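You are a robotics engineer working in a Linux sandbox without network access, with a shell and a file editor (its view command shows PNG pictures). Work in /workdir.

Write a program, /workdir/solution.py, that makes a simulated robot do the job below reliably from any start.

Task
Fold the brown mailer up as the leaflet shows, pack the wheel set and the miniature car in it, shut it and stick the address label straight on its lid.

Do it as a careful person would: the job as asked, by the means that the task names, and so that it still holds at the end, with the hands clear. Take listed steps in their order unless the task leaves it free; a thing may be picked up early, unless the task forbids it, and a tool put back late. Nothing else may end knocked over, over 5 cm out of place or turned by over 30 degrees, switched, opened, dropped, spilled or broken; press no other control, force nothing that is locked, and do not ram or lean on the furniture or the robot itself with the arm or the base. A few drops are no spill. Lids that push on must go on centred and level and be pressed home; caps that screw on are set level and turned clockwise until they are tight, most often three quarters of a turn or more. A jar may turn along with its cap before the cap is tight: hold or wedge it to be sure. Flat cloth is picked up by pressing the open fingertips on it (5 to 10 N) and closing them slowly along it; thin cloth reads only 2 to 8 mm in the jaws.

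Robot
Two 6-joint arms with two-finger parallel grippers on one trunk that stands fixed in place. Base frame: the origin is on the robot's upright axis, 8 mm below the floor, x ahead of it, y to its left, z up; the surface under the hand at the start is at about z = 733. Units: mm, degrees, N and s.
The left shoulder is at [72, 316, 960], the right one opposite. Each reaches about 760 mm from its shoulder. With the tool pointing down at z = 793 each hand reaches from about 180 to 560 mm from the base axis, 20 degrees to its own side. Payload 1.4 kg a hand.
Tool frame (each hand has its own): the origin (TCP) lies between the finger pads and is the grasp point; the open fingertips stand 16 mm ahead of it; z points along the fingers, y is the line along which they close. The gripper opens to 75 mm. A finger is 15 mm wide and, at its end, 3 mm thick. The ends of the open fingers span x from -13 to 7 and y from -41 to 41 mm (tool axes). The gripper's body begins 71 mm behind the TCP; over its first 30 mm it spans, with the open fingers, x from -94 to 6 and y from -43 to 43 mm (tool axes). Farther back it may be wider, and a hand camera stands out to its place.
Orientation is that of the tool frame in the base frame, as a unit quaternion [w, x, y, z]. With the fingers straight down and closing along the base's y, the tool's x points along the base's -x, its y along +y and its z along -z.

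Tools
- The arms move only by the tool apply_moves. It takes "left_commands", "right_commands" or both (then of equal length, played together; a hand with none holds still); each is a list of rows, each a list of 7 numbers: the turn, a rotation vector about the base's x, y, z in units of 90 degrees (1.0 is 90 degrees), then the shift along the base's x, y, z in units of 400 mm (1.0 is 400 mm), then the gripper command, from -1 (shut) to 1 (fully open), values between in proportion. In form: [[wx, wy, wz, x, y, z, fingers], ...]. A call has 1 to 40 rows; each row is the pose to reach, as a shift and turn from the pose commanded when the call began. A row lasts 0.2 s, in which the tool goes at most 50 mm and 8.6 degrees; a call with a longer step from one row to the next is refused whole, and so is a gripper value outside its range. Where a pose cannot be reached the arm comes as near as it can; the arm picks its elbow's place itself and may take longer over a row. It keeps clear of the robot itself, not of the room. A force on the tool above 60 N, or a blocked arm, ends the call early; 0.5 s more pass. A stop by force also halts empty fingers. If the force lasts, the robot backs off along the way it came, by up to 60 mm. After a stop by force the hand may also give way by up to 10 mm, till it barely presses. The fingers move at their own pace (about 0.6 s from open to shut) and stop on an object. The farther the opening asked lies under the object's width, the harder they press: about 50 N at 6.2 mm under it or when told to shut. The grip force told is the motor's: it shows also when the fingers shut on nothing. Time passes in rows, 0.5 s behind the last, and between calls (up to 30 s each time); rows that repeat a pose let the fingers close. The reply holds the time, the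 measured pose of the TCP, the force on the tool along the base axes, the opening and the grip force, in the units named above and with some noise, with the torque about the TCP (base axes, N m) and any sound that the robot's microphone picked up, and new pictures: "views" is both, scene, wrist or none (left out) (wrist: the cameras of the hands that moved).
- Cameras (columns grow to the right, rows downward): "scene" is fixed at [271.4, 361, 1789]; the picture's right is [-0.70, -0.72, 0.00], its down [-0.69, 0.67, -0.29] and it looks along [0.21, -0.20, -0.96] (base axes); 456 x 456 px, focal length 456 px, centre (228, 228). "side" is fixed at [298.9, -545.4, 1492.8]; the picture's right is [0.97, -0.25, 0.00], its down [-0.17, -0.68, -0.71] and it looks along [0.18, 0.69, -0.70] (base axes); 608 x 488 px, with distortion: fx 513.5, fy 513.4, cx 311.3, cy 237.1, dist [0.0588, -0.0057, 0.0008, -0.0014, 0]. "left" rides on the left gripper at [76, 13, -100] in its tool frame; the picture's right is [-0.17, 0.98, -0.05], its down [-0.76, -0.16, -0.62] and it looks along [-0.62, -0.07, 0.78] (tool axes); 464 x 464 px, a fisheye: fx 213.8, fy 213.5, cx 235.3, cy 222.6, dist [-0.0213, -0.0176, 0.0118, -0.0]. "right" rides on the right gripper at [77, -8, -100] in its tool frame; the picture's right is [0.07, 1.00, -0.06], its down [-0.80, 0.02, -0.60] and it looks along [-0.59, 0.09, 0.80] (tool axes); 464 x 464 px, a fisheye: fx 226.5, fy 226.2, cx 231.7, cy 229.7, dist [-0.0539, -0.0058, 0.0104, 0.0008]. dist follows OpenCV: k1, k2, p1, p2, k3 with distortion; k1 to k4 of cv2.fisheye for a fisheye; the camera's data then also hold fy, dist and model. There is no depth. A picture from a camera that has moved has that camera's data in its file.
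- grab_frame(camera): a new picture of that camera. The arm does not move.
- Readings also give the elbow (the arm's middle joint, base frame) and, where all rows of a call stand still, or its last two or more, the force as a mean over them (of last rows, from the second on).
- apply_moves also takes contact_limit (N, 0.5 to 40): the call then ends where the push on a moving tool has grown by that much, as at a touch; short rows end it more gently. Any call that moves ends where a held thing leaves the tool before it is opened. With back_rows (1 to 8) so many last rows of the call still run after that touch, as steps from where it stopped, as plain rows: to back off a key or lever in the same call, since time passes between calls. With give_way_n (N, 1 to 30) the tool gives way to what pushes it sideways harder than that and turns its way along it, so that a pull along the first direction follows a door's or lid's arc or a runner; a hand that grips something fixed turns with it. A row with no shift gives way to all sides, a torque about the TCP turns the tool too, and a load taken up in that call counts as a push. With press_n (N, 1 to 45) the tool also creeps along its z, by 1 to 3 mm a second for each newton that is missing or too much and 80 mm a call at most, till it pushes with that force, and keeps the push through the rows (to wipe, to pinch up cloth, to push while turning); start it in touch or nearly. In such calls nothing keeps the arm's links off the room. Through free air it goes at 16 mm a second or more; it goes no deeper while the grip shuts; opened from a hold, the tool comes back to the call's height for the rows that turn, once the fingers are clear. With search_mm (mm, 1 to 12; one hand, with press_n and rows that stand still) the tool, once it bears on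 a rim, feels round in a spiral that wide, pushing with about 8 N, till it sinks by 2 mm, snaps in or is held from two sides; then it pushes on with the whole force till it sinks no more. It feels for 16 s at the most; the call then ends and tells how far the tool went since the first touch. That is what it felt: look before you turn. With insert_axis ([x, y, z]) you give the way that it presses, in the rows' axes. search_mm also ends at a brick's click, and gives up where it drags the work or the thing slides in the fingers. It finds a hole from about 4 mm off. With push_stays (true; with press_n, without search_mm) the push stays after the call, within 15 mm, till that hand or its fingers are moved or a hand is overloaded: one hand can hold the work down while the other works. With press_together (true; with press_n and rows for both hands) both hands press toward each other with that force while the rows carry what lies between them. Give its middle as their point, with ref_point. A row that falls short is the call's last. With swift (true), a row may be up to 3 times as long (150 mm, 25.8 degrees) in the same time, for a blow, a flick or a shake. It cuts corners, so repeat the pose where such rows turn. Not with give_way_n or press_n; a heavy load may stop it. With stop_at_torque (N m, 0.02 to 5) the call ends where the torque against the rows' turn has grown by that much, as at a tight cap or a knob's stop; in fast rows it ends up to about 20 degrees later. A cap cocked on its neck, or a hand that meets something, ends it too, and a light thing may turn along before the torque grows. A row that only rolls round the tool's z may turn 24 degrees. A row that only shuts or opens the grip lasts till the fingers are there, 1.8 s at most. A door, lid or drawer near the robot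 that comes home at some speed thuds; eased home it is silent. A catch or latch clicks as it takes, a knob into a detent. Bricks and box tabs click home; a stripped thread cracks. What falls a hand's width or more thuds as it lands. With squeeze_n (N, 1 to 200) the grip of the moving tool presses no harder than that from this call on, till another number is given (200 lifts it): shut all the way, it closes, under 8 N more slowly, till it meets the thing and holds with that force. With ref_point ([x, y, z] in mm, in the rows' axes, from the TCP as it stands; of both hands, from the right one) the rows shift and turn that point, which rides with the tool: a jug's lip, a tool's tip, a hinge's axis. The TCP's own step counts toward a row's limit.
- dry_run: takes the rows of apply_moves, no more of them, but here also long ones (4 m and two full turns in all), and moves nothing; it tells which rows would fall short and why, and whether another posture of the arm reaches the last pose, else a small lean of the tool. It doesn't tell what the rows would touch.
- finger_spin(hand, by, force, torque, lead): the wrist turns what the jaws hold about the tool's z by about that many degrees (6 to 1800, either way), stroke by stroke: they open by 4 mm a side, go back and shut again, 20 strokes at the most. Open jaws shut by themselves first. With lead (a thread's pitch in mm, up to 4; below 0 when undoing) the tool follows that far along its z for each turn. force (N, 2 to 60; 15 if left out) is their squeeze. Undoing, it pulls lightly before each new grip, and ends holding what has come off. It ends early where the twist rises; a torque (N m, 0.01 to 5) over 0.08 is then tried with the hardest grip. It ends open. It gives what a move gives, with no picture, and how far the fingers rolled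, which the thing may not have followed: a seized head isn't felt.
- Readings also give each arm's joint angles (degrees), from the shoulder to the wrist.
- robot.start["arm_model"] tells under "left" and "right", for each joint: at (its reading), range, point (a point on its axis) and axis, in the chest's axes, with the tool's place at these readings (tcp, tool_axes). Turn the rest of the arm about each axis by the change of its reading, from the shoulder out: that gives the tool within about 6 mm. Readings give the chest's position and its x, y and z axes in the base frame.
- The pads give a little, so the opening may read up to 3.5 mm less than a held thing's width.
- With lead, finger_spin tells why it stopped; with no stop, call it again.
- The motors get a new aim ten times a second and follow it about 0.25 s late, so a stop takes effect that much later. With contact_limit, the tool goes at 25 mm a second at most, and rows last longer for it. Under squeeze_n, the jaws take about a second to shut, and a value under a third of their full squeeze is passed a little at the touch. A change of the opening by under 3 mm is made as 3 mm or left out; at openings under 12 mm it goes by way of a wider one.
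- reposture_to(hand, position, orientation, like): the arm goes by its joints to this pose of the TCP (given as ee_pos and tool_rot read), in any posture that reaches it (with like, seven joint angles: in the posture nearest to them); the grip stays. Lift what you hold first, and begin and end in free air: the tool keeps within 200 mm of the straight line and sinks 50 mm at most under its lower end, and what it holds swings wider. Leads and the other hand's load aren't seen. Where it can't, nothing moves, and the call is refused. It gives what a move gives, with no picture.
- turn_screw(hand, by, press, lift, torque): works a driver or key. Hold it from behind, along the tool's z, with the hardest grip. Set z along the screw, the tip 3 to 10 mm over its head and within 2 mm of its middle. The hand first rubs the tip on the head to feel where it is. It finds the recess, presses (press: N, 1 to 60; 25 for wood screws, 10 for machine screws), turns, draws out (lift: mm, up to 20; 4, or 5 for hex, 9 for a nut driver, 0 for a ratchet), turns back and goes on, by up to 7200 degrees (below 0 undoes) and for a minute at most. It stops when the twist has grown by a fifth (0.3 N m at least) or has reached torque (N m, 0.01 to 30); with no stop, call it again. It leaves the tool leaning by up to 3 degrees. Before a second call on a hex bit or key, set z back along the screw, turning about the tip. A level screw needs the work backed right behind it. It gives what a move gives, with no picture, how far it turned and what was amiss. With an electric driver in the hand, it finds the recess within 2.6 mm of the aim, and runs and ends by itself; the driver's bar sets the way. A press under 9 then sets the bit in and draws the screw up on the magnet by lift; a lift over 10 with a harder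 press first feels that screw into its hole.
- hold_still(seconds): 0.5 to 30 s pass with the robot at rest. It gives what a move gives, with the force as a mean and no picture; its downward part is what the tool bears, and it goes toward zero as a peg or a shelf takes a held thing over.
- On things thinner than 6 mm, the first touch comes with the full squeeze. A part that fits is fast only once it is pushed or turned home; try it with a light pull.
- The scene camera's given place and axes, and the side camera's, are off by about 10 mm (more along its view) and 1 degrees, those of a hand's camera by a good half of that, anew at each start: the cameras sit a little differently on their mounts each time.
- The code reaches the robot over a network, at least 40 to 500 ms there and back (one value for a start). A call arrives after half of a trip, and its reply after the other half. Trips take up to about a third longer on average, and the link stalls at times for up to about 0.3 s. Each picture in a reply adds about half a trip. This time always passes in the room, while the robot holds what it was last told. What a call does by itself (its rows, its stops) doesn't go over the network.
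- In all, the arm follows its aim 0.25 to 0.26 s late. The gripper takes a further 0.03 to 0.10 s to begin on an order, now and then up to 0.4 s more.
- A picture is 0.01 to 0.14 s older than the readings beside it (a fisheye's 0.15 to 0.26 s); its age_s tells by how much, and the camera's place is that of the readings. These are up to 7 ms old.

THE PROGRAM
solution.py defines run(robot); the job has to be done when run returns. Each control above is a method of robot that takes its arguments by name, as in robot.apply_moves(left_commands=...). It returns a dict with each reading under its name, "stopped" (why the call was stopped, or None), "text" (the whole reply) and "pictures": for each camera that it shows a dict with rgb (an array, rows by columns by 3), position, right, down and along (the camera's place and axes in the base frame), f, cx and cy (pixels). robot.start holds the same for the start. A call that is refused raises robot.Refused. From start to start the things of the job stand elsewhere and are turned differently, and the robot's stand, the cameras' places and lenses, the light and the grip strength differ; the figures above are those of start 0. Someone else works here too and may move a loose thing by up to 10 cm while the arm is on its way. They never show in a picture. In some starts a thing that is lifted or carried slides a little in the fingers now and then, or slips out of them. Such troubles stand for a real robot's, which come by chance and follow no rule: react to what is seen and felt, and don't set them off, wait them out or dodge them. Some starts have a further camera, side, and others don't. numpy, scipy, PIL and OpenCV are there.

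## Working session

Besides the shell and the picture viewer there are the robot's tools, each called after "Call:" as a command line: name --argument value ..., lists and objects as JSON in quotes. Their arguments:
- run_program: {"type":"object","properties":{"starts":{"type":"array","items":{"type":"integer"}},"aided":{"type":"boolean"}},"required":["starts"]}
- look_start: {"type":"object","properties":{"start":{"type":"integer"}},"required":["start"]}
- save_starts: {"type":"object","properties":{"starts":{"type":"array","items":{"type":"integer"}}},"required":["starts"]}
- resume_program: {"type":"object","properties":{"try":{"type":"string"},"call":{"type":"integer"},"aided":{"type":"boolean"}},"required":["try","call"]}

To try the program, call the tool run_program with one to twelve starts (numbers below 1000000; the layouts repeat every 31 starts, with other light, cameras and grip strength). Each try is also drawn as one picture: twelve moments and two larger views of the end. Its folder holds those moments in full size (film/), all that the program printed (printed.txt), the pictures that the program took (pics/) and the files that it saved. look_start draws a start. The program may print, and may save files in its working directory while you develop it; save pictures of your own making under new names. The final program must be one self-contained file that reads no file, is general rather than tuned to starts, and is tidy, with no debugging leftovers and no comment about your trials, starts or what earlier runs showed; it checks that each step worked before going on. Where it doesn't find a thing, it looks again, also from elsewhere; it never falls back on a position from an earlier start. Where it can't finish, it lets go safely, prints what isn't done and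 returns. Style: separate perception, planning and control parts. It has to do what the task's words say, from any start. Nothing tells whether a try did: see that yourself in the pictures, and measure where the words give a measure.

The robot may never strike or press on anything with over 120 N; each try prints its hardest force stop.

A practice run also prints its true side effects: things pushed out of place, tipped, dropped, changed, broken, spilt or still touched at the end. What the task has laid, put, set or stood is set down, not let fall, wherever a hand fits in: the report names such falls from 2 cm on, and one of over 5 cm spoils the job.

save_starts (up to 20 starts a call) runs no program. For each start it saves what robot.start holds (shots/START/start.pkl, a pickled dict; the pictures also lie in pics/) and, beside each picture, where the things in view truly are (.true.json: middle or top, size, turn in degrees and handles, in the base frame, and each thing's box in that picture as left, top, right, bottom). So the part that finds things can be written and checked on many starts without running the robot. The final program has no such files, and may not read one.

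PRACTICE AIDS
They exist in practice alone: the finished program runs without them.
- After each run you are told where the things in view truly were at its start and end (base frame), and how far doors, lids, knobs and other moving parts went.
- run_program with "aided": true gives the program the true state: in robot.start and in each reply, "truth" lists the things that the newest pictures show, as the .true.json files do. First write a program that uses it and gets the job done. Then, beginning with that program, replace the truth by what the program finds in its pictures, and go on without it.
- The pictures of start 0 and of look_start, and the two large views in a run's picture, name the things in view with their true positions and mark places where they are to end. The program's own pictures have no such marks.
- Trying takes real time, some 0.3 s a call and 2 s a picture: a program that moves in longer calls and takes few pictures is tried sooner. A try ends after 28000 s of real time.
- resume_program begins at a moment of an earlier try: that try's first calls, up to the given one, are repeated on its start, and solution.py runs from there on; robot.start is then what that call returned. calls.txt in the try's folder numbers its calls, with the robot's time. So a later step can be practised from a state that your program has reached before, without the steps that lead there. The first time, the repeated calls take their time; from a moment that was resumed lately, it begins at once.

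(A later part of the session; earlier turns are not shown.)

```bash
cd /workdir && cat src/40_*.py src/42_*.py src/44_*.py src/46_*.py
```

```text
# =====================================================================================================
# Perception: pictures
# =====================================================================================================

class Posture:
    """The state of an arm at the moment of a picture."""

    def __init__(self, data, hand):
        self.q, self.heading, self.load = hand.loaded_q, hand.heading, gravity_torques(hand.name, hand.loaded_q)
        self.mount = hand.reading.inverse() @ Pose(data['position'], np.array([data['right'], data['down'], data['along']]).T)

    def camera_pose(self, errors):
        return errors.true_tcp(self.q, self.heading, self.load) @ self.mount @ errors.eye


class Picture:
    """A picture of a hand's fisheye camera."""

    def __init__(self, data, hand):
        self.hand, self.posture = hand.name, Posture(data, hand)
        self.pose = self.posture.camera_pose(hand.errors)
        self.focal, self.centre = vec(data['f'], data.get('fy', data['f'])), vec(data['cx'], data['cy']) - 0.5
        self.distortion = np.r_[data['dist'][::-1], 1]
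        self.rgb = np.asarray(data['rgb'], np.float32)
        logs = np.log(cv2.GaussianBlur(self.rgb, (0, 0), 0.9) + 4)
        self.tint, self.light = logs[..., :2] - logs[..., 1:], logs.mean(axis=2)
        self.clear = self.field_of_view(hand.width)

    def field_of_view(self, opening):
        """The pixels inside the lens's circle that the gripper leaves free."""
        field = cv2.circle(np.zeros(self.light.shape, np.uint8), self.centre.astype(int), int(0.47 * len(self.light)), 1, -1)
        gripper = self.project(gripper_hull(opening + 4) + TCP_TO_TIP + 3 * Z, self.posture.mount)
        return cv2.fillConvexPoly(field, cv2.convexHull(gripper.astype(np.int32)), 0) > 0

    def project(self, points, pose=None):
        local = (pose or self.pose).inverse() @ points
        radius = np.linalg.norm(local[..., :2], axis=-1) + 1e-9
        angle = np.minimum(np.arctan2(radius, local[..., 2]), 1.5)
        return local[..., :2] * (angle * np.polyval(self.distortion, angle ** 2) / radius)[..., None] * self.focal + self.centre

    def at(self, image, points):
        """What an image of this picture's size shows at these points of the room."""
        return sample(image, self.project(points))

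    def silhouette(self, rims):
        mask = np.zeros(self.light.shape, np.uint8)
        pixels = np.round(16 * self.project(np.vstack(rims))).astype(np.int32)
        for outline in np.split(pixels, np.cumsum([len(rim) for rim in rims])[:-1]):
            cv2.fillPoly(mask, [outline], 1, shift=4)
        return mask


def sample(image, pixels):
    grid = pixels.astype(np.float32).reshape(len(pixels), -1, 2)
    return cv2.remap(np.asarray(image, np.float32), grid, None, cv2.INTER_LINEAR).reshape(pixels.shape[:-1] + image.shape[2:])


def ramp(values, zero, one):
    return np.clip((values - zero) / (one - zero), 0, 1)


class Palette:
    """The colours of the card and of the table, as one camera shows them."""

    def __init__(self, picture, blank):
        inside = picture.silhouette(blank.rims())
        around = (cv2.dilate(inside, np.ones((41, 41))) > cv2.dilate(inside, np.ones((13, 13)))) & picture.clear
        around &= picture.light > np.median(picture.light[around])
        self.table = np.median(picture.tint[around], axis=0)
        card = (cv2.erode(inside, np.ones((9, 9))) > 0) & picture.clear
        card &= picture.tint.sum(axis=2) >= min(self.table.sum() + 0.2, picture.tint[card].sum(axis=1).max())
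        self.card = np.median(picture.tint[card], axis=0)

    def hues(self, picture):
        """Each pixel's tint as its share of the way from table to card, and as its step aside (yellow over zero)."""
        axis = (self.card - self.table) / np.sum((self.card - self.table) ** 2)
        return (picture.tint - self.table) @ axis, (picture.tint - self.table) @ (-axis[1], axis[0])

    def card_and_ground(self, picture):
        """How surely each pixel shows card, and how surely it shows what lies behind; a gripper is neither."""
        brown, aside = self.hues(picture)
        card = ramp(brown, 0.35, 0.65) * ramp(np.abs(aside) / np.maximum(brown, 1), 0.5, 0.3) * picture.clear
        level = np.percentile(picture.light[card > 0.9], 75) if (card > 0.9).any() else 0
        return card, (1 - card) * ramp(picture.light, level - 0.25, level) * picture.clear

    def table_light(self, picture):
        pale = picture.clear & (np.abs(picture.tint - self.table).max(axis=2) < 0.12)
        return np.percentile(picture.light[pale if pale.sum() > 500 else picture.clear], 50)


# =====================================================================================================
# Perception: the mailer's outline, and the arms' calibration on it
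# =====================================================================================================

def best_match(image, template_at, yaws):
    """Score, row and column of the template's middle, and yaw at which a turned template fits an image best."""
    found = []
    for yaw in yaws:
        template = template_at(yaw).astype(np.float32)
        margin = len(template) // 2
        scores = cv2.matchTemplate(np.pad(image.astype(np.float32), margin), template, cv2.TM_CCORR)
        found.append((scores.max(), np.unravel_index(scores.argmax(), scores.shape), yaw))
    return max(found)


def search_blank(picture, table_height):
    """A rough pose of the flat blank: where its shape best covers what is browner than the table."""
    step, reach = 5.0, 64
    grid = level_grid(level_pose(450, 0, table_height, 0), 450, 700, step)
    warmth, light, clear = (picture.at(image, grid) for image in (picture.tint.sum(axis=2), picture.light, picture.clear))
    bright = light > np.percentile(light[clear > 0.5], 65)
    excess = warmth - np.median(warmth[bright])
    brown = ramp(excess, 0.12, 0.3) * ramp(excess, 1.4, 1.0)
    evidence = (brown - (1 - brown) * ramp(light - np.median(light[bright]), -0.7, -0.4)) * clear

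    def template_at(yaw):
        inside = np.zeros((2 * reach + 1,) * 2, np.uint8)
        for rim in Mailer(level_pose(0, 0, 0, yaw)).rims():
            cv2.fillPoly(inside, [np.round(rim[:, 1::-1] / step + reach).astype(np.int32)], 1)
        return 2.0 * inside - cv2.dilate(inside, cv2.getStructuringElement(cv2.MORPH_ELLIPSE, (13, 13)))

    _, cell, yaw = best_match(evidence, template_at, range(-180, 180, 4))
    return Mailer(level_pose(*grid[cell], yaw))


class EdgeMatches:
    """Points of the mailer's silhouette, and where a picture shows the card to end near each of them."""

    def __init__(self, picture, card, ground, mailer, radius):
        points, tangents, faces = mailer.edges()
        pixels = picture.project(points)
        along = unit(picture.project(points + tangents) - pixels)
        normals = np.c_[along[:, 1], -along[:, 0]]
        outward = picture.project(points + np.cross(tangents, faces)) - pixels
        normals *= np.sign(np.sum(outward * normals, axis=1))[:, None]
        face = np.sign(np.sum((picture.project(points + faces) - pixels) * normals, axis=1))
        pixels = picture.project(points + face[:, None] * faces)

        def across(image, offsets):
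            return sample(image, pixels[:, None] + normals[:, None] * offsets[..., None])

        free = across(picture.silhouette(mailer.rims()), np.arange(2.0, 8.0)).max(axis=1) < 0.5
        offsets = np.arange(-radius - 4, radius + 4.1, 0.5)
        before, behind = (cv2.blur(across(image, offsets), (7, 1)) for image in (card, ground))
        contrast = before[:, 3:-13] + behind[:, 13:-3]
        best = np.argmax(contrast - 0.15 * np.abs(offsets[8:-8]) / radius, axis=1)
        offset = offsets[8:-8][best]
        for _ in range(2):
            window = np.arange(-3.0, 3.1, 0.5)
            rise = np.maximum(np.diff(across(picture.rgb[..., 1], offset[:, None] + window), axis=1), 0) ** 2
            offset = offset + rise @ (window[1:] - 0.25) / (rise.sum(axis=1) + 1e-6)
        self.shown = free & (across(card + ground, vec(-4, -2, 2, 4)).mean(axis=1) > 0.7)
        self.found = free & (contrast[np.arange(len(best)), best] > 1.5)
        self.face, self.normals = face[self.found, None], normals[self.found]
        self.pixels = (pixels + offset[:, None] * normals)[self.found]
        self.picture = picture

    def misses(self, edges, camera):
        points, _, faces = edges
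        pixels = self.picture.project(points[self.found] + self.face * faces[self.found], camera)
        return np.sum((pixels - self.pixels) * self.normals, axis=1)


def refine(misses, values, spread, tolerance, rounds=3):
    """Robust least squares with a prior round zero; gives the values and the information that the misses hold."""
    for _ in range(rounds):
        residual = misses(values)
        slopes = np.array([(misses(values + 0.01 * step) - residual) / 0.01 for step in np.eye(len(values))]).T
        change = np.zeros(len(values))
        for _ in range(4):
            weights = 0.1 / (tolerance ** 2 + (residual + slopes @ change) ** 2)
            information = slopes.T @ (weights[:, None] * slopes)
            change = -np.linalg.solve(information + np.diag(spread ** -2.0), slopes.T @ (weights * residual) + values / spread ** 2)
        values = values + change
    return values, information


class Sighting:
    """The pose of a camera against the flat blank, measured on the blank's outline."""

    SPREAD, JITTER = vec(30, 30, 30, 5, 5, 5), vec(0.4, 0.4, 0.4, 0.06, 0.06, 0.06)

    def __init__(self, picture, palette, blank):
        card, ground = palette.card_and_ground(picture)
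        trial, edges, change = copy(picture), blank.edges(), np.zeros(6)
        for radius, tolerance in ((28, 7), (18, 4), (10, 2), (5, 1), (3, 0.5)):
            matches = EdgeMatches(trial, card, ground, blank, radius)
            change, information = refine(lambda x: matches.misses(edges, nudged(picture.pose, x)), change, self.SPREAD, tolerance)
            trial.pose = nudged(picture.pose, change)
        self.hits = int(np.sum(np.abs(matches.misses(edges, trial.pose)) < 0.8))
        self.good = self.hits >= max(60, 0.6 * matches.shown.sum())
        self.hand, self.posture, self.camera = picture.hand, picture.posture, blank.pose.inverse() @ trial.pose
        covariance = np.linalg.inv(information + np.diag(self.SPREAD ** -2.0)) + np.diag(self.JITTER ** 2)
        self.weight = np.linalg.cholesky(np.linalg.inv(covariance)).T


class Calibration:
    """Finds the errors of both arms, and the places where the blank has lain, from all sightings of it."""

    def __init__(self):
        self.errors = {name: ArmErrors(name) for name in HANDS}
        self.places, self.sightings, self.cost = [], [], 0.0

    def add(self, place, sightings):
        """Takes in sightings of the blank at a new place; gives how that shifts what was seen before, or None if they clash."""
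        places, size = self.places + [place], len(ArmErrors.TYPICAL)
        every = self.sightings + [(len(self.places), sighting) for sighting in sightings]

        def unpack(values):
            errors = {name: ArmErrors(name, values[k * size:(k + 1) * size]) for k, name in enumerate(HANDS)}
            return errors, [level_pose(x, y, values[2 * size], yaw) for x, y, yaw in values[2 * size + 1:].reshape(-1, 3)]

        def misfit(values):
            errors, poses = unpack(values)
            misses = np.array([seen.weight @ difference(poses[index] @ seen.camera, seen.posture.camera_pose(errors[seen.hand]))
                               for index, seen in every])
            misses /= (1 + np.sum(misses ** 2, axis=1, keepdims=True) / 25) ** 0.25
            return np.r_[misses.ravel(), np.concatenate([(errors[name].values - ArmErrors.TYPICAL) / ArmErrors.SPREAD for name in HANDS])]

        if min(sum(seen.hand == name for seen in sightings) for name in HANDS) < 2:
            return None
        start = np.r_[self.errors[LEFT].values, self.errors[RIGHT].values, place.p[2], np.ravel([(*p.p[:2], p.yaw) for p in places])]
        result = least_squares(misfit, start, x_scale='jac', ftol=1e-3, max_nfev=12)
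        print('calibration', len(sightings), '%.0f' % result.cost)
        if result.cost - self.cost > 40 + 6 * len(sightings):
            return None
        (self.errors, self.places), self.sightings, self.cost = unpack(result.x), every, result.cost
        return self.places[0] @ places[0].inverse()


# =====================================================================================================
# Perception: the mailer as it is being folded
# =====================================================================================================

class MailerFit:
    """The mailer's pose and the angles of its bent panels, as measured in some pictures."""

    def __init__(self, pictures, palettes, expected, ranges):
        self.views = [(picture, *palettes[picture.hand].card_and_ground(picture)) for picture in pictures]
        self.ranges = ranges
        self.fit(expected)
        if not self.good:
            self.fit(self.search_pose(expected))

    def cover(self, mailer):
        rims = mailer.rims()
        return sum(np.sum((card - ground)[picture.silhouette(rims) > 0]) for picture, card, ground in self.views)

    def search_pose(self, mailer):
        for reach, step, turns in ((120, 20, (0,)), (20, 10, range(-40, 41, 8)), (10, 5, (-4, 0, 4))):
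            poses = [level_pose(*p, mailer.pose.yaw + yaw) for p in level_grid(mailer.pose, reach, reach, step).reshape(-1, 3) for yaw in turns]
            mailer = max((Mailer(pose, mailer.angles) for pose in poses), key=self.cover)
        return mailer

    def search_angles(self, mailer):
        expected = mailer.angles
        for name, (low, high) in 2 * list(self.ranges.items()):
            best = max(range(low, high + 1, 4), key=lambda angle: self.cover(mailer.folded({name: angle})) - abs(angle - expected[name]))
            mailer = mailer.folded({name: best})
        return mailer

    def fit(self, start):
        start = self.search_angles(start)
        names = list(start.angles)

        def changed(values):
            return Mailer(start.pose @ level_pose(*values[:2], 0, values[2]),
                          {name: start.angles[name] + change for name, change in zip(names, values[3:])})

        def misses(values):
            edges = changed(values).edges()
            return np.concatenate([found.misses(edges, found.picture.pose) for found in matches])

        values, spread = np.zeros(3 + len(names)), np.r_[15, 15, 6, np.full(len(names), 6.0)]
        for radius, tolerance in ((18, 4), (10, 2), (5, 1), (3, 0.7)):
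            matches = [EdgeMatches(*view, changed(values), radius) for view in self.views]
            values, information = refine(misses, values, spread, tolerance, rounds=2)
        self.mailer = changed(values)
        self.hits, self.shown = int(np.sum(np.abs(misses(values)) < 1.8)), sum(found.shown.sum() for found in matches)
        self.good = self.hits >= max(30, 0.6 * self.shown)


# =====================================================================================================
# Perception: the table, the label feeder and the goods
# =====================================================================================================

def top_view(pictures, palettes, grid):
    """Tint and light against the table's at the points of a level grid, as most pictures show them; nan where none does."""
    layers = []
    for picture in pictures:
        palette, pixels = palettes[picture.hand], picture.project(grid)
        layer = sample(np.dstack([picture.tint - palette.table, picture.light - palette.table_light(picture)]), pixels)
        layers.append(np.ma.masked_array(layer, np.repeat(sample(picture.clear, pixels)[..., None] < 0.99, 3, axis=2)))
    return np.ma.median(np.ma.stack(layers), axis=0).filled(np.nan)


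def edge_strengths(view):
    """For each row of a top view, how clearly the colour changes across it all along."""
    change = np.linalg.norm(view[4:] + view[3:-1] - view[1:-3] - view[:-4], axis=2) / 2
    strengths = np.nansum(ramp(change, 0.03, 0.18), axis=1) / np.maximum(np.isfinite(change).sum(axis=1), 0.7 * view.shape[1])
    return np.pad(strengths, 2)


def first_edge(strengths, step):
    """Distance to the first clear edge."""
    first = np.argmax(strengths >= 0.7 * strengths.max())
    return step * (first + np.argmax(cv2.blur(strengths[:, None], (1, 3))[first:first + 3]))


def find_table(pictures, palettes, blank, feeder):
    """The near edge, the left edge and the foot of the leaflet are the first long lines round the blank."""
    step, middle, found = 4.0, 170, []
    grid = level_grid(level_pose(*blank.pose.p, 0), middle * step, middle * step, step)
    view = top_view(pictures, palettes, grid)
    view[cKDTree(np.vstack(blank.rims())).query(grid, distance_upper_bound=20)[0] < 20] = np.nan
    for yaw in np.arange(-30, 30.1, 1.0):
        turned = cv2.warpAffine(view, cv2.getRotationMatrix2D((middle, middle), -yaw, 1), view.shape[:2], flags=cv2.INTER_NEAREST)
        near = edge_strengths(turned[middle:middle - 90:-1, middle - 110:middle + 70])
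        far = edge_strengths(turned[middle:middle + 130, middle - 45:middle + 30])
        found.append((cv2.blur(near[:, None], (1, 3)).max() + 0.3 * far.max(), yaw, turned, first_edge(near, step), first_edge(far, step)))
    _, yaw, turned, near, far = max(found, key=lambda entry: entry[0])
    left = first_edge(edge_strengths(turned[middle - int(near / step):middle + int(far / step), middle:].swapaxes(0, 1)), step)
    return Table(level_pose(*blank.pose.p, yaw) @ Pose((-near, left, 0)), near + far, feeder)


def rectangle(frame, size, half, step):
    """A template that is one inside a rectangle."""
    local = frame.inverse() @ level_grid(Pose(), half, half, step)
    return np.prod(ramp(np.abs(local[..., :2]) - np.array(size[:2]) / 2, step / 2, -step / 2), axis=2)


def search_feeder(pictures, palettes, near, radius):
    """The feeder, a dark square with the light label over its front edge, and how well that shape fits (1 at best)."""
    step = 4.0
    grid = level_grid(level_pose(near[0], near[1], near[2] + FEEDER_SIZE[2], 0), radius, radius, step)
    view = top_view(pictures, palettes, grid)
    brown = ramp(view[..., :2].sum(axis=2), 0.1, 0.3) * ramp(view[..., 2], -0.1, -0.3)
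    dark = np.nan_to_num((2 * ramp(view[..., 2], -0.3, -0.8) - 1) * (1 - brown))

    def template_at(yaw):
        frame = level_pose(0, 0, 0, yaw)
        label = rectangle(frame @ Pose(LABEL_ON_FEEDER), LABEL_SIZE, 112, step)
        return (1 - label) * (2 * rectangle(frame, FEEDER_SIZE, 112, step) - rectangle(frame, FEEDER_SIZE + 20, 112, step)) - 2 * label

    score, cell, yaw = best_match(dark, template_at, range(-165, -14, 3))
    return Block(level_pose(*grid[cell][:2], near[2], yaw), FEEDER_SIZE), score / np.abs(template_at(yaw)).sum()


def find_good(name, picture, palette, table, near, radius):
    """The blue wheel set or the red car, if this picture shows it whole within a radius of a point; else None."""
    step = 1.5
    grid = level_grid(level_pose(near[0], near[1], near[2] + 0.7 * GOODS_HEIGHT, 0), radius, radius, step)
    seen = (picture.at(picture.clear, grid) > 0.99) & (table.margin(grid) > -25) & (table.feeder.distance(grid) > 30)
    colour = good_colour(name, picture.at(picture.tint - palette.table, grid), palette, seen)
    mask = cv2.morphologyEx(cv2.medianBlur((colour > 0.5).astype(np.uint8), 3), cv2.MORPH_CLOSE, np.ones((9, 9)))
    inner, found = cv2.erode(seen.astype(np.uint8), np.ones((5, 5)), borderValue=0), []
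    for outline in cv2.findContours(cv2.medianBlur(mask, 5), cv2.RETR_EXTERNAL, cv2.CHAIN_APPROX_NONE)[0]:
        columns, rows = outline[:, 0].T
        middle, (length, width), yaw = cv2.minAreaRect(grid[rows, columns, :2].astype(np.float32))
        if length < width:
            length, width, yaw = width, length, yaw + 90
        good = Block(level_pose(*middle, near[2], yaw), (length, width, GOODS_HEIGHT))
        if 50 < length < 110 and 16 < width < 75 and inner[rows, columns].all():
            found.append((np.percentile(colour[good.distance(grid) < 0], 75), good))
    strength, good = max(found, key=lambda entry: entry[0], default=(0, None))
    return good if strength > 0.8 else None


def good_colour(name, tint, palette, seen):
    """How strongly tints, given against the table's, show a good's colour: one is typical, a half is its outline."""
    bare = seen & (np.abs(tint).max(axis=2) < 0.14)
    red, yellow = np.moveaxis(tint - (np.median(tint[bare], axis=0) if bare.any() else 0), 2, 0)
    if name == WHEEL_SET:
        return seen * np.minimum(-red / 0.12, -(red + yellow) / 0.46)
    return seen * (red - (palette.card - palette.table)[0]) / 0.5
```

```bash
cd /workdir && cat src/50_*.py src/52_*.py src/54_*.py
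```

```text
# =====================================================================================================
# Planning: poses and paths of the fingertips
# =====================================================================================================

FAST, BRISK, SLOW, CREEP = 200.0, 100.0, 45.0, 20.0
FULL_SQUEEZE = 200


class Step:
    """A waypoint: pose of the fingertips, opening (None keeps it), and a force to exert so far behind the tips."""

    def __init__(self, pose, grip=None, push=(0, 0, 0), behind=0.0):
        self.pose, self.grip, self.push, self.behind = pose, grip, np.array(push, float), behind

    def toward(self, other, share):
        return Step(self.pose.toward(other.pose, share), self.grip + share * (other.grip - self.grip),
                    self.push + share * (other.push - self.push), max(self.behind, other.behind))

    def within(self, frame):
        return Step(frame @ self.pose, self.grip, frame.R @ self.push, self.behind)


class Move:
    """Steps or poses for one hand in one go, then `rest` rows at rest; with `snap` the new opening is asked for at once."""

    def __init__(self, hand, steps, speed=SLOW, rest=0, snap=False, **options):
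        self.hand, self.steps = hand, [step if isinstance(step, Step) else Step(step) for step in steps]
        self.options = dict(options, speed=speed, rest=rest, snap=snap)


def pointing(tip, camera, lean=(0, 0)):
    """Fingers down at a point, the camera on the given side, the hand leaning by so many degrees along x and y."""
    side = unit((camera[0], camera[1], 0))
    return Pose(tip, turn(np.cross(Z, (lean[0], lean[1], 0))) @ np.array([side, np.cross(side, Z), -Z]).T)


def viewing(arm, target, distance, camera, lean):
    """A pose from which the camera sees the target past the fingers; it lies nearer or farther where it has to."""
    homeward = unit((arm_foot(arm.hand) - target)[:2])
    poses = []
    for extra in sorted(range(-44, 50, 4), key=abs):
        pose = pointing(target, unit(camera[:2]) + max(extra, 0) / 80 * homeward, vec(*lean[:2]) + extra * homeward)
        back = distance + 1.5 * max(extra, 0)
        poses.append(Pose(pose @ (0.25 * back - 47, 0, -back), pose.R))
    return max(poses, key=lambda pose: min(arm.reserves(pose).min(), JOINT_RESERVE + 1))


def resting(hand, table_height):
    return pointing((230, 500 * SIDE[hand], table_height + 250), (-1, -0.5 * SIDE[hand]))


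FIRST_VIEWS = ((0, 25, 0), (75, 15, 15), (60, -10, 35), (0, 10, 40), (-80, 5, 25), (-70, 35, 0), (-10, 10, -12))
WORKING_VIEWS = ((0, 0, 0), (80, 20, 15), (75, -15, 15), (70, 0, 48), (0, 0, 45), (10, 32, 40), (-90, 0, 25), (-80, 45, 0),
                 (0, 45, 0), (0, 20, -15))


def calibration_views(arm, blank, views, distance):
    """Views of the blank; each is given as the camera's turn inward and the lean toward the robot and outward."""
    side, target = SIDE[arm.hand], blank.pose @ (0, 55, 0)
    axes = turn((bearing(target - arm_foot(arm.hand)) + 38 * side) * Z)
    return [viewing(arm, target, distance, axes @ (-cos(roll), -side * sin(roll), 0), axes @ (-back, side * out, 0))
            for roll, back, out in views]


# =====================================================================================================
# Planning: the folds, as moves in the mailer's frame
#
# The long walls are folded with the lid toward the left arm, all the rest with the lid away from the robot.
# A crease keeps about two thirds of a bend that is held for some seconds, so each panel is taken far past its place.
# =====================================================================================================

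CROSSWISE, FACING = 0.0, -90.0
NEAR_END, NEAR_SIDE = (-1, 0), (0, -1)
DWELL = 25


def spring(stiffness, angle, radius):
    """Force with which a panel pushes back, that far from its crease."""
    return stiffness * np.radians(np.clip(angle, 0, 0.42 * max(angle, 0) + 7)) / radius


def beside_long_wall(hand):
    return Move(hand, [Step(pointing((-30, 250 * SIDE[hand], 170), NEAR_END, (-10, 20 * SIDE[hand])), 0)], FAST)


def beside_end(hand, distance=230):
    return Move(hand, [Step(pointing((distance * END[hand], -40, 150), NEAR_SIDE, (15 * END[hand], -15)), 0)], FAST)


def hold_down(hand, spot, camera, lean, force, grip=0, height=40):
    tip = pointing((*spot, 0), camera, lean)
    tip.p[2] = CARD / 2 + np.abs(tip.R[2, :2]) @ (7, grip / 2 + 2.4)
    return [Move(hand, [Step(tip.shifted(height * Z), grip)], FAST), Move(hand, [tip.shifted(8 * Z)], BRISK),
            Move(hand, [tip, Step(tip, grip, -force * Z)], rest=1)]


def prise(hand, panel):
    """One finger holds the card down just inside a crease; the other takes the panel by its edge and rolls it up."""
    end = END[hand]
    crease, outward, width, camera, lean = {
        'flap': (FLAP_HINGE * Y, Y, FLAP_EDGE - FLAP_HINGE, NEAR_END, (-10, 0)),
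        'front': (vec(-45, -HALF_DEPTH, 0), -Y, 63.1, NEAR_END, (-24, 0)),
        'inner': (end * TOP_HINGE * X, end * X, INNER_EDGE - TOP_HINGE, NEAR_SIDE, (0, -22))}[panel]
    span, wide = min(width + 6.4, OPEN), min(width + 14, OPEN)

    def at(roll, grip, down=0.0, inward=0.0, out=0.0, up=0.0):
        rolled = turn(np.cross(outward, Z) * (roll - 2.3))
        axes = rolled @ pointing(Z, camera, lean).R
        tip = crease + (out - 6.4) * outward + (CARD / 2 + up + 7 * abs(axes[2, 0])) * Z + rolled @ outward * span / 2
        return Step(Pose(tip, axes), grip, -inward * outward - down * Z)

    return [Move(hand, [at(-4, span, out=7, up=90)], FAST), Move(hand, [at(-4, span, out=7, up=20)], BRISK),
            Move(hand, [at(-4, span, out=7, up=5), at(-4, span, 2, out=7, up=5)], rest=1),
            Move(hand, [at(-4, span, 1.5, 3 if panel == 'inner' else 1.5, up=5)], CREEP, rest=1),
            Move(hand, [at(0, span, 3, 2), at(2, span, 30, 3)], rest=1),
            Move(hand, [at(roll, 0, 30) for roll in np.linspace(3, 44, 6)], snap=True, squeeze_n=9),
            Move(hand, [at(roll, 0, 30) for roll in (34, 24, 15)]),
            Move(hand, [at(15, wide, 10), at(15, wide, 5, out=3)], rest=2, snap=True, squeeze_n=FULL_SQUEEZE),
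            Move(hand, [at(15, wide, out=3, up=5), at(15, wide, out=10, up=15), at(5, wide, out=10, up=90)], BRISK)]


def on_long_wall(outward, u, angle, radius, lean, push=1.0):
    """Shut fingers against the outside of the front or back wall."""
    along, inward = vec(0, outward * cos(angle), sin(angle)), vec(0, -outward * sin(angle), cos(angle))
    tip = vec(u, outward * HALF_DEPTH, 0) + radius * along - inward * (0, 4, 3)
    return Step(pointing(tip, NEAR_END, (0, outward * lean)), 0, push * spring(170, angle, radius) * inward)


def overfold(hand, u, sweep, effort):
    outward = SIDE[hand]
    lean = sweep[-1][2]
    pressed = Step(on_long_wall(outward, u, 151, 47, lean - 5).pose, 0, effort * vec(0, -7 * outward, -16))
    back = [on_long_wall(outward, u, angle, 47, np.interp(angle, [60, 145], [55, lean]), 0) for angle in (145, 130, 110, 90, 60)]
    return [Move(hand, [on_long_wall(outward, u, *place) for place in sweep]), Move(hand, [pressed], rest=DWELL), Move(hand, back)]


def take_flap():
    def under(angle, grip, lean, radius=42):
        finger = vec(-30, FLAP_HINGE + radius * cos(angle), radius * sin(angle))
        return Step(pointing(finger + vec(0, -cos(lean), sin(lean)) * max(grip - CARD, 0) / 2, NEAR_END, (0, lean)), grip)

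    outside = under(5, 22, 45, 70)
    return [Move(LEFT, [Step(outside.pose.shifted(40 * Z), 22)], FAST),
            Move(LEFT, [outside, under(7, 22, 45), under(25, 22, 48), under(38, 22, 52)]), Move(LEFT, [under(38, 0, 52)], rest=2)]


def swing_lid():
    """Raises the back wall by the flap, with lid and wall drawn taut, so that only the wall's own crease bends."""
    def at(angle, taut=1.0):
        along, lean = vec(0, cos(angle), sin(angle)), np.interp(angle, [0, 40, 130], [52, 50, 10]) if taut else 10
        tip = vec(-30, HALF_DEPTH, 0) + 166 * along + 42 * vec(0, sin(lean), cos(lean))
        return Step(pointing(tip, NEAR_END, (0, lean)), 0, taut * (6 * along + spring(170, angle, 120) * np.cross(X, along)))

    last = at(80, 0).pose
    return [Move(LEFT, [at(angle) for angle in range(0, 141, 10)], BRISK, rest=DWELL),
            Move(LEFT, [at(angle, 0) for angle in range(130, 79, -10)], BRISK), Move(LEFT, [Step(last, 50)], rest=2),
            Move(LEFT, [last.shifted(60 * Z), last.shifted((0, 130, 50))], BRISK)]


def set_back_wall(effort):
    sweep = ((60, 47, 55, 0), (75, 45, 52, 0), (90, 45, 42, 0.4), (110, 45, 35, 0.8), (130, 45, 30), (140, 45, 25))
    return [Move(LEFT, [on_long_wall(1, -20, 40, 130, 45, 0), on_long_wall(1, -20, 45, 75, 55, 0)], FAST),
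            *overfold(LEFT, -20, sweep, effort), beside_long_wall(LEFT)]


def set_front_wall(effort):
    outside = [pointing((45, -HALF_DEPTH - out, w), NEAR_END, (0, -45)) for out, w in ((78, 40), (73, 4), (58, 4))]
    sweep = ((20, 54, 55), (35, 50, 60), (50, 47, 55), (70, 45, 45), (90, 45, 40), (110, 45, 40), (125, 45, 40), (140, 45, 40))
    return [Move(RIGHT, [Step(outside[0], 0)], FAST), Move(RIGHT, outside[1:]), *overfold(RIGHT, 45, sweep, effort),
            beside_long_wall(RIGHT)]


def grip_front_wall(hand, u=45, w=42, lean=25, force=10):
    end = END[hand]
    tip = pointing((end * u, -HALF_DEPTH, w), (end, 0), (end * lean, 2))
    return [Move(hand, [Step(Pose((end * (u + 5), -56, 90), tip.R), 40)], FAST), Move(hand, [tip], BRISK),
            Move(hand, [Step(tip, 0)], rest=3, squeeze_n=FULL_SQUEEZE), Move(hand, [Step(tip, 0, -force * Z)])]


def grip_end_wall(hand):
    tip = pointing((85 * END[hand], -5, 35), NEAR_SIDE, (0, -25))
    return [Move(hand, [Step(tip.shifted((0, -15, 55)), 36)], FAST), Move(hand, [tip], BRISK),
            Move(hand, [Step(tip, 0)], rest=3, squeeze_n=25), Move(hand, [Step(tip, 0, -12 * Z)])]


def fold_ear(hand, wall):
    end, outward = END[hand], {'front': -1, 'back': 1}[wall]
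    leans = {'front': ((15, 15, 15, 15), (-30, -17, -10, 5)), 'back': ((30, 25, 20, 10), (5, -12, -20, -30))}[wall]

    def at(angle, radius=38, push=1.0, up=0.0):
        behind = vec(end * sin(angle), outward * cos(angle), 0)
        tip = vec(end * (EAR_HINGE + radius * cos(angle)), outward * (55 - radius * sin(angle)), 16 + up)
        lean = [np.interp(angle, [0, 60, 90, 150], values) for values in leans] * vec(end, 1)
        return Step(pointing(tip + behind * (CARD / 2 + np.abs(behind) @ (7, 2.4, 0)), (-end, -0.27), lean), 0,
                    -push * spring(57, angle, radius) * behind)

    return [Move(hand, [at(0, 100, up=70), at(-50, 70, up=60)], FAST), Move(hand, [at(-50, 50)], BRISK),
            Move(hand, [at(angle) for angle in range(-45, 91, 15)]), Move(hand, [at(angle) for angle in range(105, 166, 15)], rest=DWELL),
            Move(hand, [at(angle, push=0) for angle in range(150, 89, -15)]), Move(hand, [at(90, push=0, up=65)], BRISK)]


def draw_walls_in(hand):
    """Folding the ears has eased the long walls outward; the fingers draw them back by the tops of the ears."""
    def at(angle, force=0.0, up=0.0):
        v, w = HALF_DEPTH + 64.5 * cos(angle + 35.5), 64.5 * sin(angle + 35.5) + 5 + up
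        return Step(pointing((64 * END[hand], 0, w), (-END[hand], 0), (44 * END[hand], 0)), min(OPEN, 2 * v - 2), -force * Z)

    return [Move(hand, [Step(pointing((130 * END[hand], -20, 110), (-END[hand], 0), (35 * END[hand], 0)), 60), at(79, up=25)], FAST),
            Move(hand, [at(79), at(79, 8)], rest=2), Move(hand, [at(84, 8), at(88, 8)], CREEP, rest=3),
            Move(hand, [at(92, 8), at(96, 8)], CREEP, rest=3), Move(hand, [at(96), at(96, up=45)])]


def on_end_wall(hand, out, w, lean, span=0.0, push=(0, 0), tilt=1.0):
    """One finger so far outside an end of the floor and so high, the other one a span farther out."""
    end = END[hand]
    leaning = turn(end * lean * Y)
    axes = leaning @ pointing(Z, NEAR_SIDE, (0, -20 - 27 * tilt)).R
    tip = vec(end * (HALF_LENGTH + out), 38 * tilt - 8, w) + leaning @ (end * span / 2, 0, 0)
    return Step(Pose(tip, axes), span, (end * push[0], 0, push[1]))


def astride_end_wall(hand, span=0.0, force=0.0, lean=0.0, up=0.0):
    """The fingers on both sides of the doubled wall, shut or a span apart, and the palm on its top."""
    width = max(span, 9.7)
    step = on_end_wall(hand, 2 - width * cos(lean), 20 + up + width * sin(lean), lean, width)
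    return Step(step.pose, span, -force * Z, behind=74)


def roll_end_wall(hand, lying):
    """Raises the outer wall, from flat or from half up, and leads the inner wall down over the ears."""
    def between(inner, outer, push=(0, 0)):
        across = vec(*outer) - inner
        return on_end_wall(hand, *inner, -bearing(across), min(OPEN, np.hypot(*across)), push)

    under = [on_end_wall(hand, *place, tilt=0) for place in ((145, 45, 30), (140, 4, 30), (124, 4, 30), (114, 12, 38), (106, 24, 50))]
    up = [on_end_wall(hand, out, w, lean, 0, (-w / 150, out / 150), tilt)
          for out, w, lean, tilt in ((98, 42, 62, 0.1), (80, 68, 70, 0.4), (50, 90, 68, 0.8), (12, 103, 60, 1))]
    over = []
    for angle in range(15, 106, 15):
        out, w, radius = (np.interp(angle, [0, 90, 135], values) for values in ((4, 2, -2), (68, 66, 68), (40, 36, 39)))
        outer = np.interp(angle, [15, 45, 135], [25, 8, 4]), np.interp(angle, [15, 90, 135], [50, 30, 15])
        over.append(between((out - radius * sin(angle), w + radius * cos(angle)), outer, (-2 * cos(angle), -2 * sin(angle))))
    over += [between((-34, 48), (3, 20), (1, -2)), between((-28, 38), (3, 18), (2, -3))]
    over += [astride_end_wall(hand, span, 3, lean) for span, lean in ((34, 30), (30, 20), (28, 10))]
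    path = under + up + over if lying else [between((50, 90), (80, 22)), between((0, 98), (30, 30))] + over[2:]
    return [Move(hand, path[:1], FAST), Move(hand, path[1:])]


def square_end_wall(hand):
    """The palm bends the top strip square before the fingers shut; a slanting strip would wedge on the ears."""
    return [Move(hand, [astride_end_wall(hand, 28, 3)], rest=2, squeeze_n=FULL_SQUEEZE),
            Move(hand, [astride_end_wall(hand, 28, 20)], rest=DWELL), Move(hand, [astride_end_wall(hand, 28, 3)], rest=1),
            Move(hand, [astride_end_wall(hand, force=3)], rest=5, snap=True, squeeze_n=10)]


def ease_end_wall(hand, up):
    """The tabs jam on the floor unless the fingers draw the inner wall up a little as they squeeze it."""
    return [Move(hand, [astride_end_wall(hand, up=up)], rest=3, squeeze_n=min(50, 8 + 4 * up))]


def press_end_wall(hand, force):
    """The palm presses the wall down, the fingers only guiding it, so that its tabs enter the floor."""
    light, hard = (astride_end_wall(hand, force=value) for value in (10, force))
    firm = light.toward(hard, 0.7)
    return [Move(hand, [light], rest=2, squeeze_n=6), Move(hand, [firm] * 5 + [hard] * 10 + [light], rest=2)]


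def leave_end_wall(hand):
    free = [pointing((u * END[hand], v, w), NEAR_SIDE, (0, -25)) for u, v, w in ((80, -10, 40), (85, -25, 95))]
    return [Move(hand, [astride_end_wall(hand)]), Move(hand, [astride_end_wall(hand, 40)], rest=2, squeeze_n=FULL_SQUEEZE),
            Move(hand, free, BRISK)]


def flap_hinge(lid):
    return vec(0, HALF_DEPTH, HEIGHT) + (FLAP_HINGE - LID_HINGE) * vec(0, -sin(lid), cos(lid))


def on_flap(turned, lid, grip=0.0, out=0.0):
    """The left hand, from the end of the box, on the flap that is turned forward from upright."""
    return Step(Pose(flap_hinge(lid), turn(turned * X)) @ pointing((-35 - out, 0, 32 + 0.7 * out), X, (-55, 0)), grip)


def take_upright_flap(lid, flap):
    return [Move(LEFT, [on_flap(lid + flap, lid, 50, out=100)], FAST), Move(LEFT, [on_flap(lid + flap, lid, 50)], BRISK),
            Move(LEFT, [on_flap(lid + flap, lid)], rest=3)]


def crease_flap(start):
    return [Move(LEFT, [on_flap(turned, -0.58 * turned) for turned in np.linspace(start, 86, 9)], BRISK, rest=DWELL),
            Move(LEFT, [on_flap(80, lid) for lid in (-35, -20, -5, 8)], BRISK), Move(LEFT, [on_flap(78, -2), on_flap(78, -2, 50)], rest=2),
            Move(LEFT, [on_flap(78, -2, 50, out=110)], BRISK), Move(LEFT, [on_flap(5, 0, OPEN, out=130)], FAST)]


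def crease_wing(hand):
    """One finger sweeps the wing round to the lid while the other backs the lid."""
    end = END[hand]

    def at(angle, push=1.0, out=0.0, radius=41):
        u, v = WING_HINGE + radius * cos(angle) + 4 * sin(angle) + out, HALF_DEPTH - radius * sin(angle) + 4 * cos(angle)
        span = OPEN if angle < 90 else min(OPEN, np.interp(angle, [90, 110], [75, 56]) - v)
        force = push * spring(110, angle, radius)
        return Step(pointing((end * u, v + span / 2, 123 + 0.6 * out), (-end, 0), (55 * end, 0)), span,
                    (-end * force * sin(angle), -force * max(cos(angle), 0), 0))

    return [Move(hand, [at(-20, out=60)], FAST), Move(hand, [at(-20)], BRISK), Move(hand, [at(angle) for angle in range(0, 91, 15)]),
            Move(hand, [at(angle) for angle in (*range(100, 161, 10), 165)], rest=DWELL),
            Move(hand, [at(angle, 0) for angle in range(150, 89, -15)]), Move(hand, [at(90, 0, out=90)], BRISK)]


def shut_lid():
    """Astride the flap's crease the left hand bends the flap in behind the front wall; then it presses the lid down."""
    upright = pointing(Z, X, (-10, 0)).R

    def on_lid(lid):
        normal = vec(0, cos(lid), sin(lid))
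        return flap_hinge(lid) + 45 * vec(0, sin(lid), -cos(lid)) + CARD / 2 * normal - 15 * X, normal

    def astride(lid, flap, force=2.0, wide=False, up=0.0):
        (behind, normal), along = on_lid(lid), vec(0, -sin(lid + flap), cos(lid + flap))
        on_the_flap = flap_hinge(lid) + (44 if wide else 40) * along - CARD / 2 * np.cross(X, along) - 15 * X
        leaning = turn(max(-12, bearing((behind - on_the_flap)[1:])) * X)
        span = OPEN if wide else min(OPEN, (behind - on_the_flap) @ normal / (leaning[:, 1] @ normal))
        return Step(Pose(on_the_flap + leaning[:, 1] * span / 2 + up * Z, leaning @ upright), span, -force * Y)

    def pressing(lid, lean, force):
        (point, normal), leaning = on_lid(lid), turn(lean * X)
        return Step(Pose(point - leaning[:, 1] * OPEN / 2, leaning @ upright), OPEN, -force * normal)

    tuck = ((8, 95), (16, 103), (26, 110), (38, 113), (50, 113), (58, 113), (66, 112), (72, 110))
    return [Move(LEFT, [Step(pointing((-170, -20, 230), X, (-30, 0)), OPEN), astride(0, 75, 0, True, 25)], FAST),
            Move(LEFT, [astride(3, 85, 1, True)]), *[Move(LEFT, [astride(*angles)], rest=1) for angles in tuck],
            Move(LEFT, [pressing(73, 25, 2)], rest=2), Move(LEFT, [pressing(79, 20, 3), pressing(85, 15, 4), pressing(90, 10, 6)], CREEP, rest=3),
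            Move(LEFT, [pressing(90, 10, 20)], rest=DWELL), Move(LEFT, [pressing(90, 10, 0), pressing(70, 10, 0)])]


HOLD_FOR_LID = hold_down(RIGHT, (10, -20), NEAR_END, (0, -52), 35)
HOLD_FOR_BACK_WALL = hold_down(RIGHT, (-10, -46), NEAR_END, (0, -54), 25, height=12)
HOLD_FOR_FRONT_WALL = [Move(LEFT, [pointing((-50, v, w), NEAR_END, (-10, 0)) for v, w in ((130, 270), (-15, 265), (-15, 100))], FAST),
                       *hold_down(LEFT, (-50, 18), NEAR_END, (-10, 0), 25, height=50)]
HOLD_FOR_EARS = hold_down(RIGHT, (150, -15), NEAR_SIDE, (0, -22), 28, grip=40, height=80)
HOLD_FOR_ROLLING = hold_down(RIGHT, (45, -15), NEAR_SIDE, (20, -24), 20, height=80)
HOLD_BY_LEFT_WALL = grip_end_wall(LEFT)
HOLD_BY_FRONT_WALL = {hand: grip_front_wall(hand) for hand in HANDS}
GRIP_FOR_TURNING = grip_front_wall(LEFT, u=30, w=32, lean=14, force=1)


# =====================================================================================================
# Planning: the goods and the label
# =====================================================================================================

PACKING_LEAN, GRASP_HEIGHT = 30.0, 7.0
PACKING_PLACES = {WHEEL_SET: 24.0, CAR: -34.0}


class Grasp:
    """The left fingers across a good, leaning along it toward the camera's side."""

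    def __init__(self, good, yaw, lean, roll=0.0):
        self.lean, self.opening = lean, min(OPEN, good.size[1] + 28)
        tip = pointing((-3, 0, GRASP_HEIGHT + abs(sin(roll)) * self.opening / 3), X, (lean, 0))
        self.hold = Pose(tip.p, turn(roll * X) @ tip.R)
        self.pose = level_pose(*good.pose.p, yaw) @ self.hold


def plan_grasp(arm, good, others, leans):
    """The squarest grasp that the arm reaches with room for the fingers, or None."""
    options = [(abs(lean - PACKING_LEAN) + abs(skew) + 2 * abs(roll), good.pose.yaw + flip + skew, lean, roll)
               for lean in leans for flip in (0, 180) for skew in (0, -8, 8, -16, 16) for roll in (0, -5, 5, -10, 10)]
    for _, *angles in sorted(options):
        grasp = Grasp(good, *angles)
        if min(arm.reserves(grasp.pose.shifted(w * Z)).min() for w in (0, 50)) > JOINT_RESERVE:
            for grasp.opening in (grasp.opening, good.size[1] + 14):
                if all(other.distance(grasp.pose @ gripper_hull(grasp.opening)).min() > 2 for other in others):
                    return grasp
    return None


def take_good(grasp):
    return [Move(LEFT, [Step(grasp.pose.shifted(60 * Z), grasp.opening)], FAST), Move(LEFT, [grasp.pose], BRISK, rest=1),
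            Move(LEFT, [Step(grasp.pose, 0)], rest=5, squeeze_n=20)]


def set_good_down(pose, width):
    return [Move(LEFT, [pose.shifted(2 * Z)], rest=1, carrying=True), Move(LEFT, [Step(pose, 0, -3 * Z)], rest=1),
            Move(LEFT, [Step(pose.shifted(2 * Z), min(OPEN, width + 12))], rest=3, snap=True, squeeze_n=FULL_SQUEEZE),
            Move(LEFT, [pose.shifted(50 * Z), pose.shifted(85 * Z)], BRISK)]


def packing_pose(name, grasp):
    return level_pose(PACKING_PLACES[name], 1.3 * (grasp.lean - PACKING_LEAN) - 4, CARD, -90) @ grasp.hold


def rake(good):
    """Draws a good that lies too far off for a grasp toward the left shoulder."""
    homeward = unit((arm_foot(LEFT) - good.pose.p) * (1, 1, 0))
    behind = np.max((good.pose.p - good.footprint()) @ homeward)
    tip = pointing(good.pose.p - (behind + 24) * homeward + 6 * Z, np.cross(homeward, Z), 50 * homeward)
    return [Move(LEFT, [Step(tip.shifted(45 * Z), 0)], FAST), Move(LEFT, [tip, tip.shifted(110 * homeward)]),
            Move(LEFT, [tip.shifted(100 * homeward + 60 * Z)], BRISK)]


def laying(v, w, lean, grip=0.0):
    return Step(pointing((0, v, HEIGHT + w), X, (0, -lean)), grip)


def on_label(u, v, w, force=0.0):
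    return Step(pointing((u, v, HEIGHT + w), NEAR_SIDE, (-25, 0)), 0, -force * Z)
```

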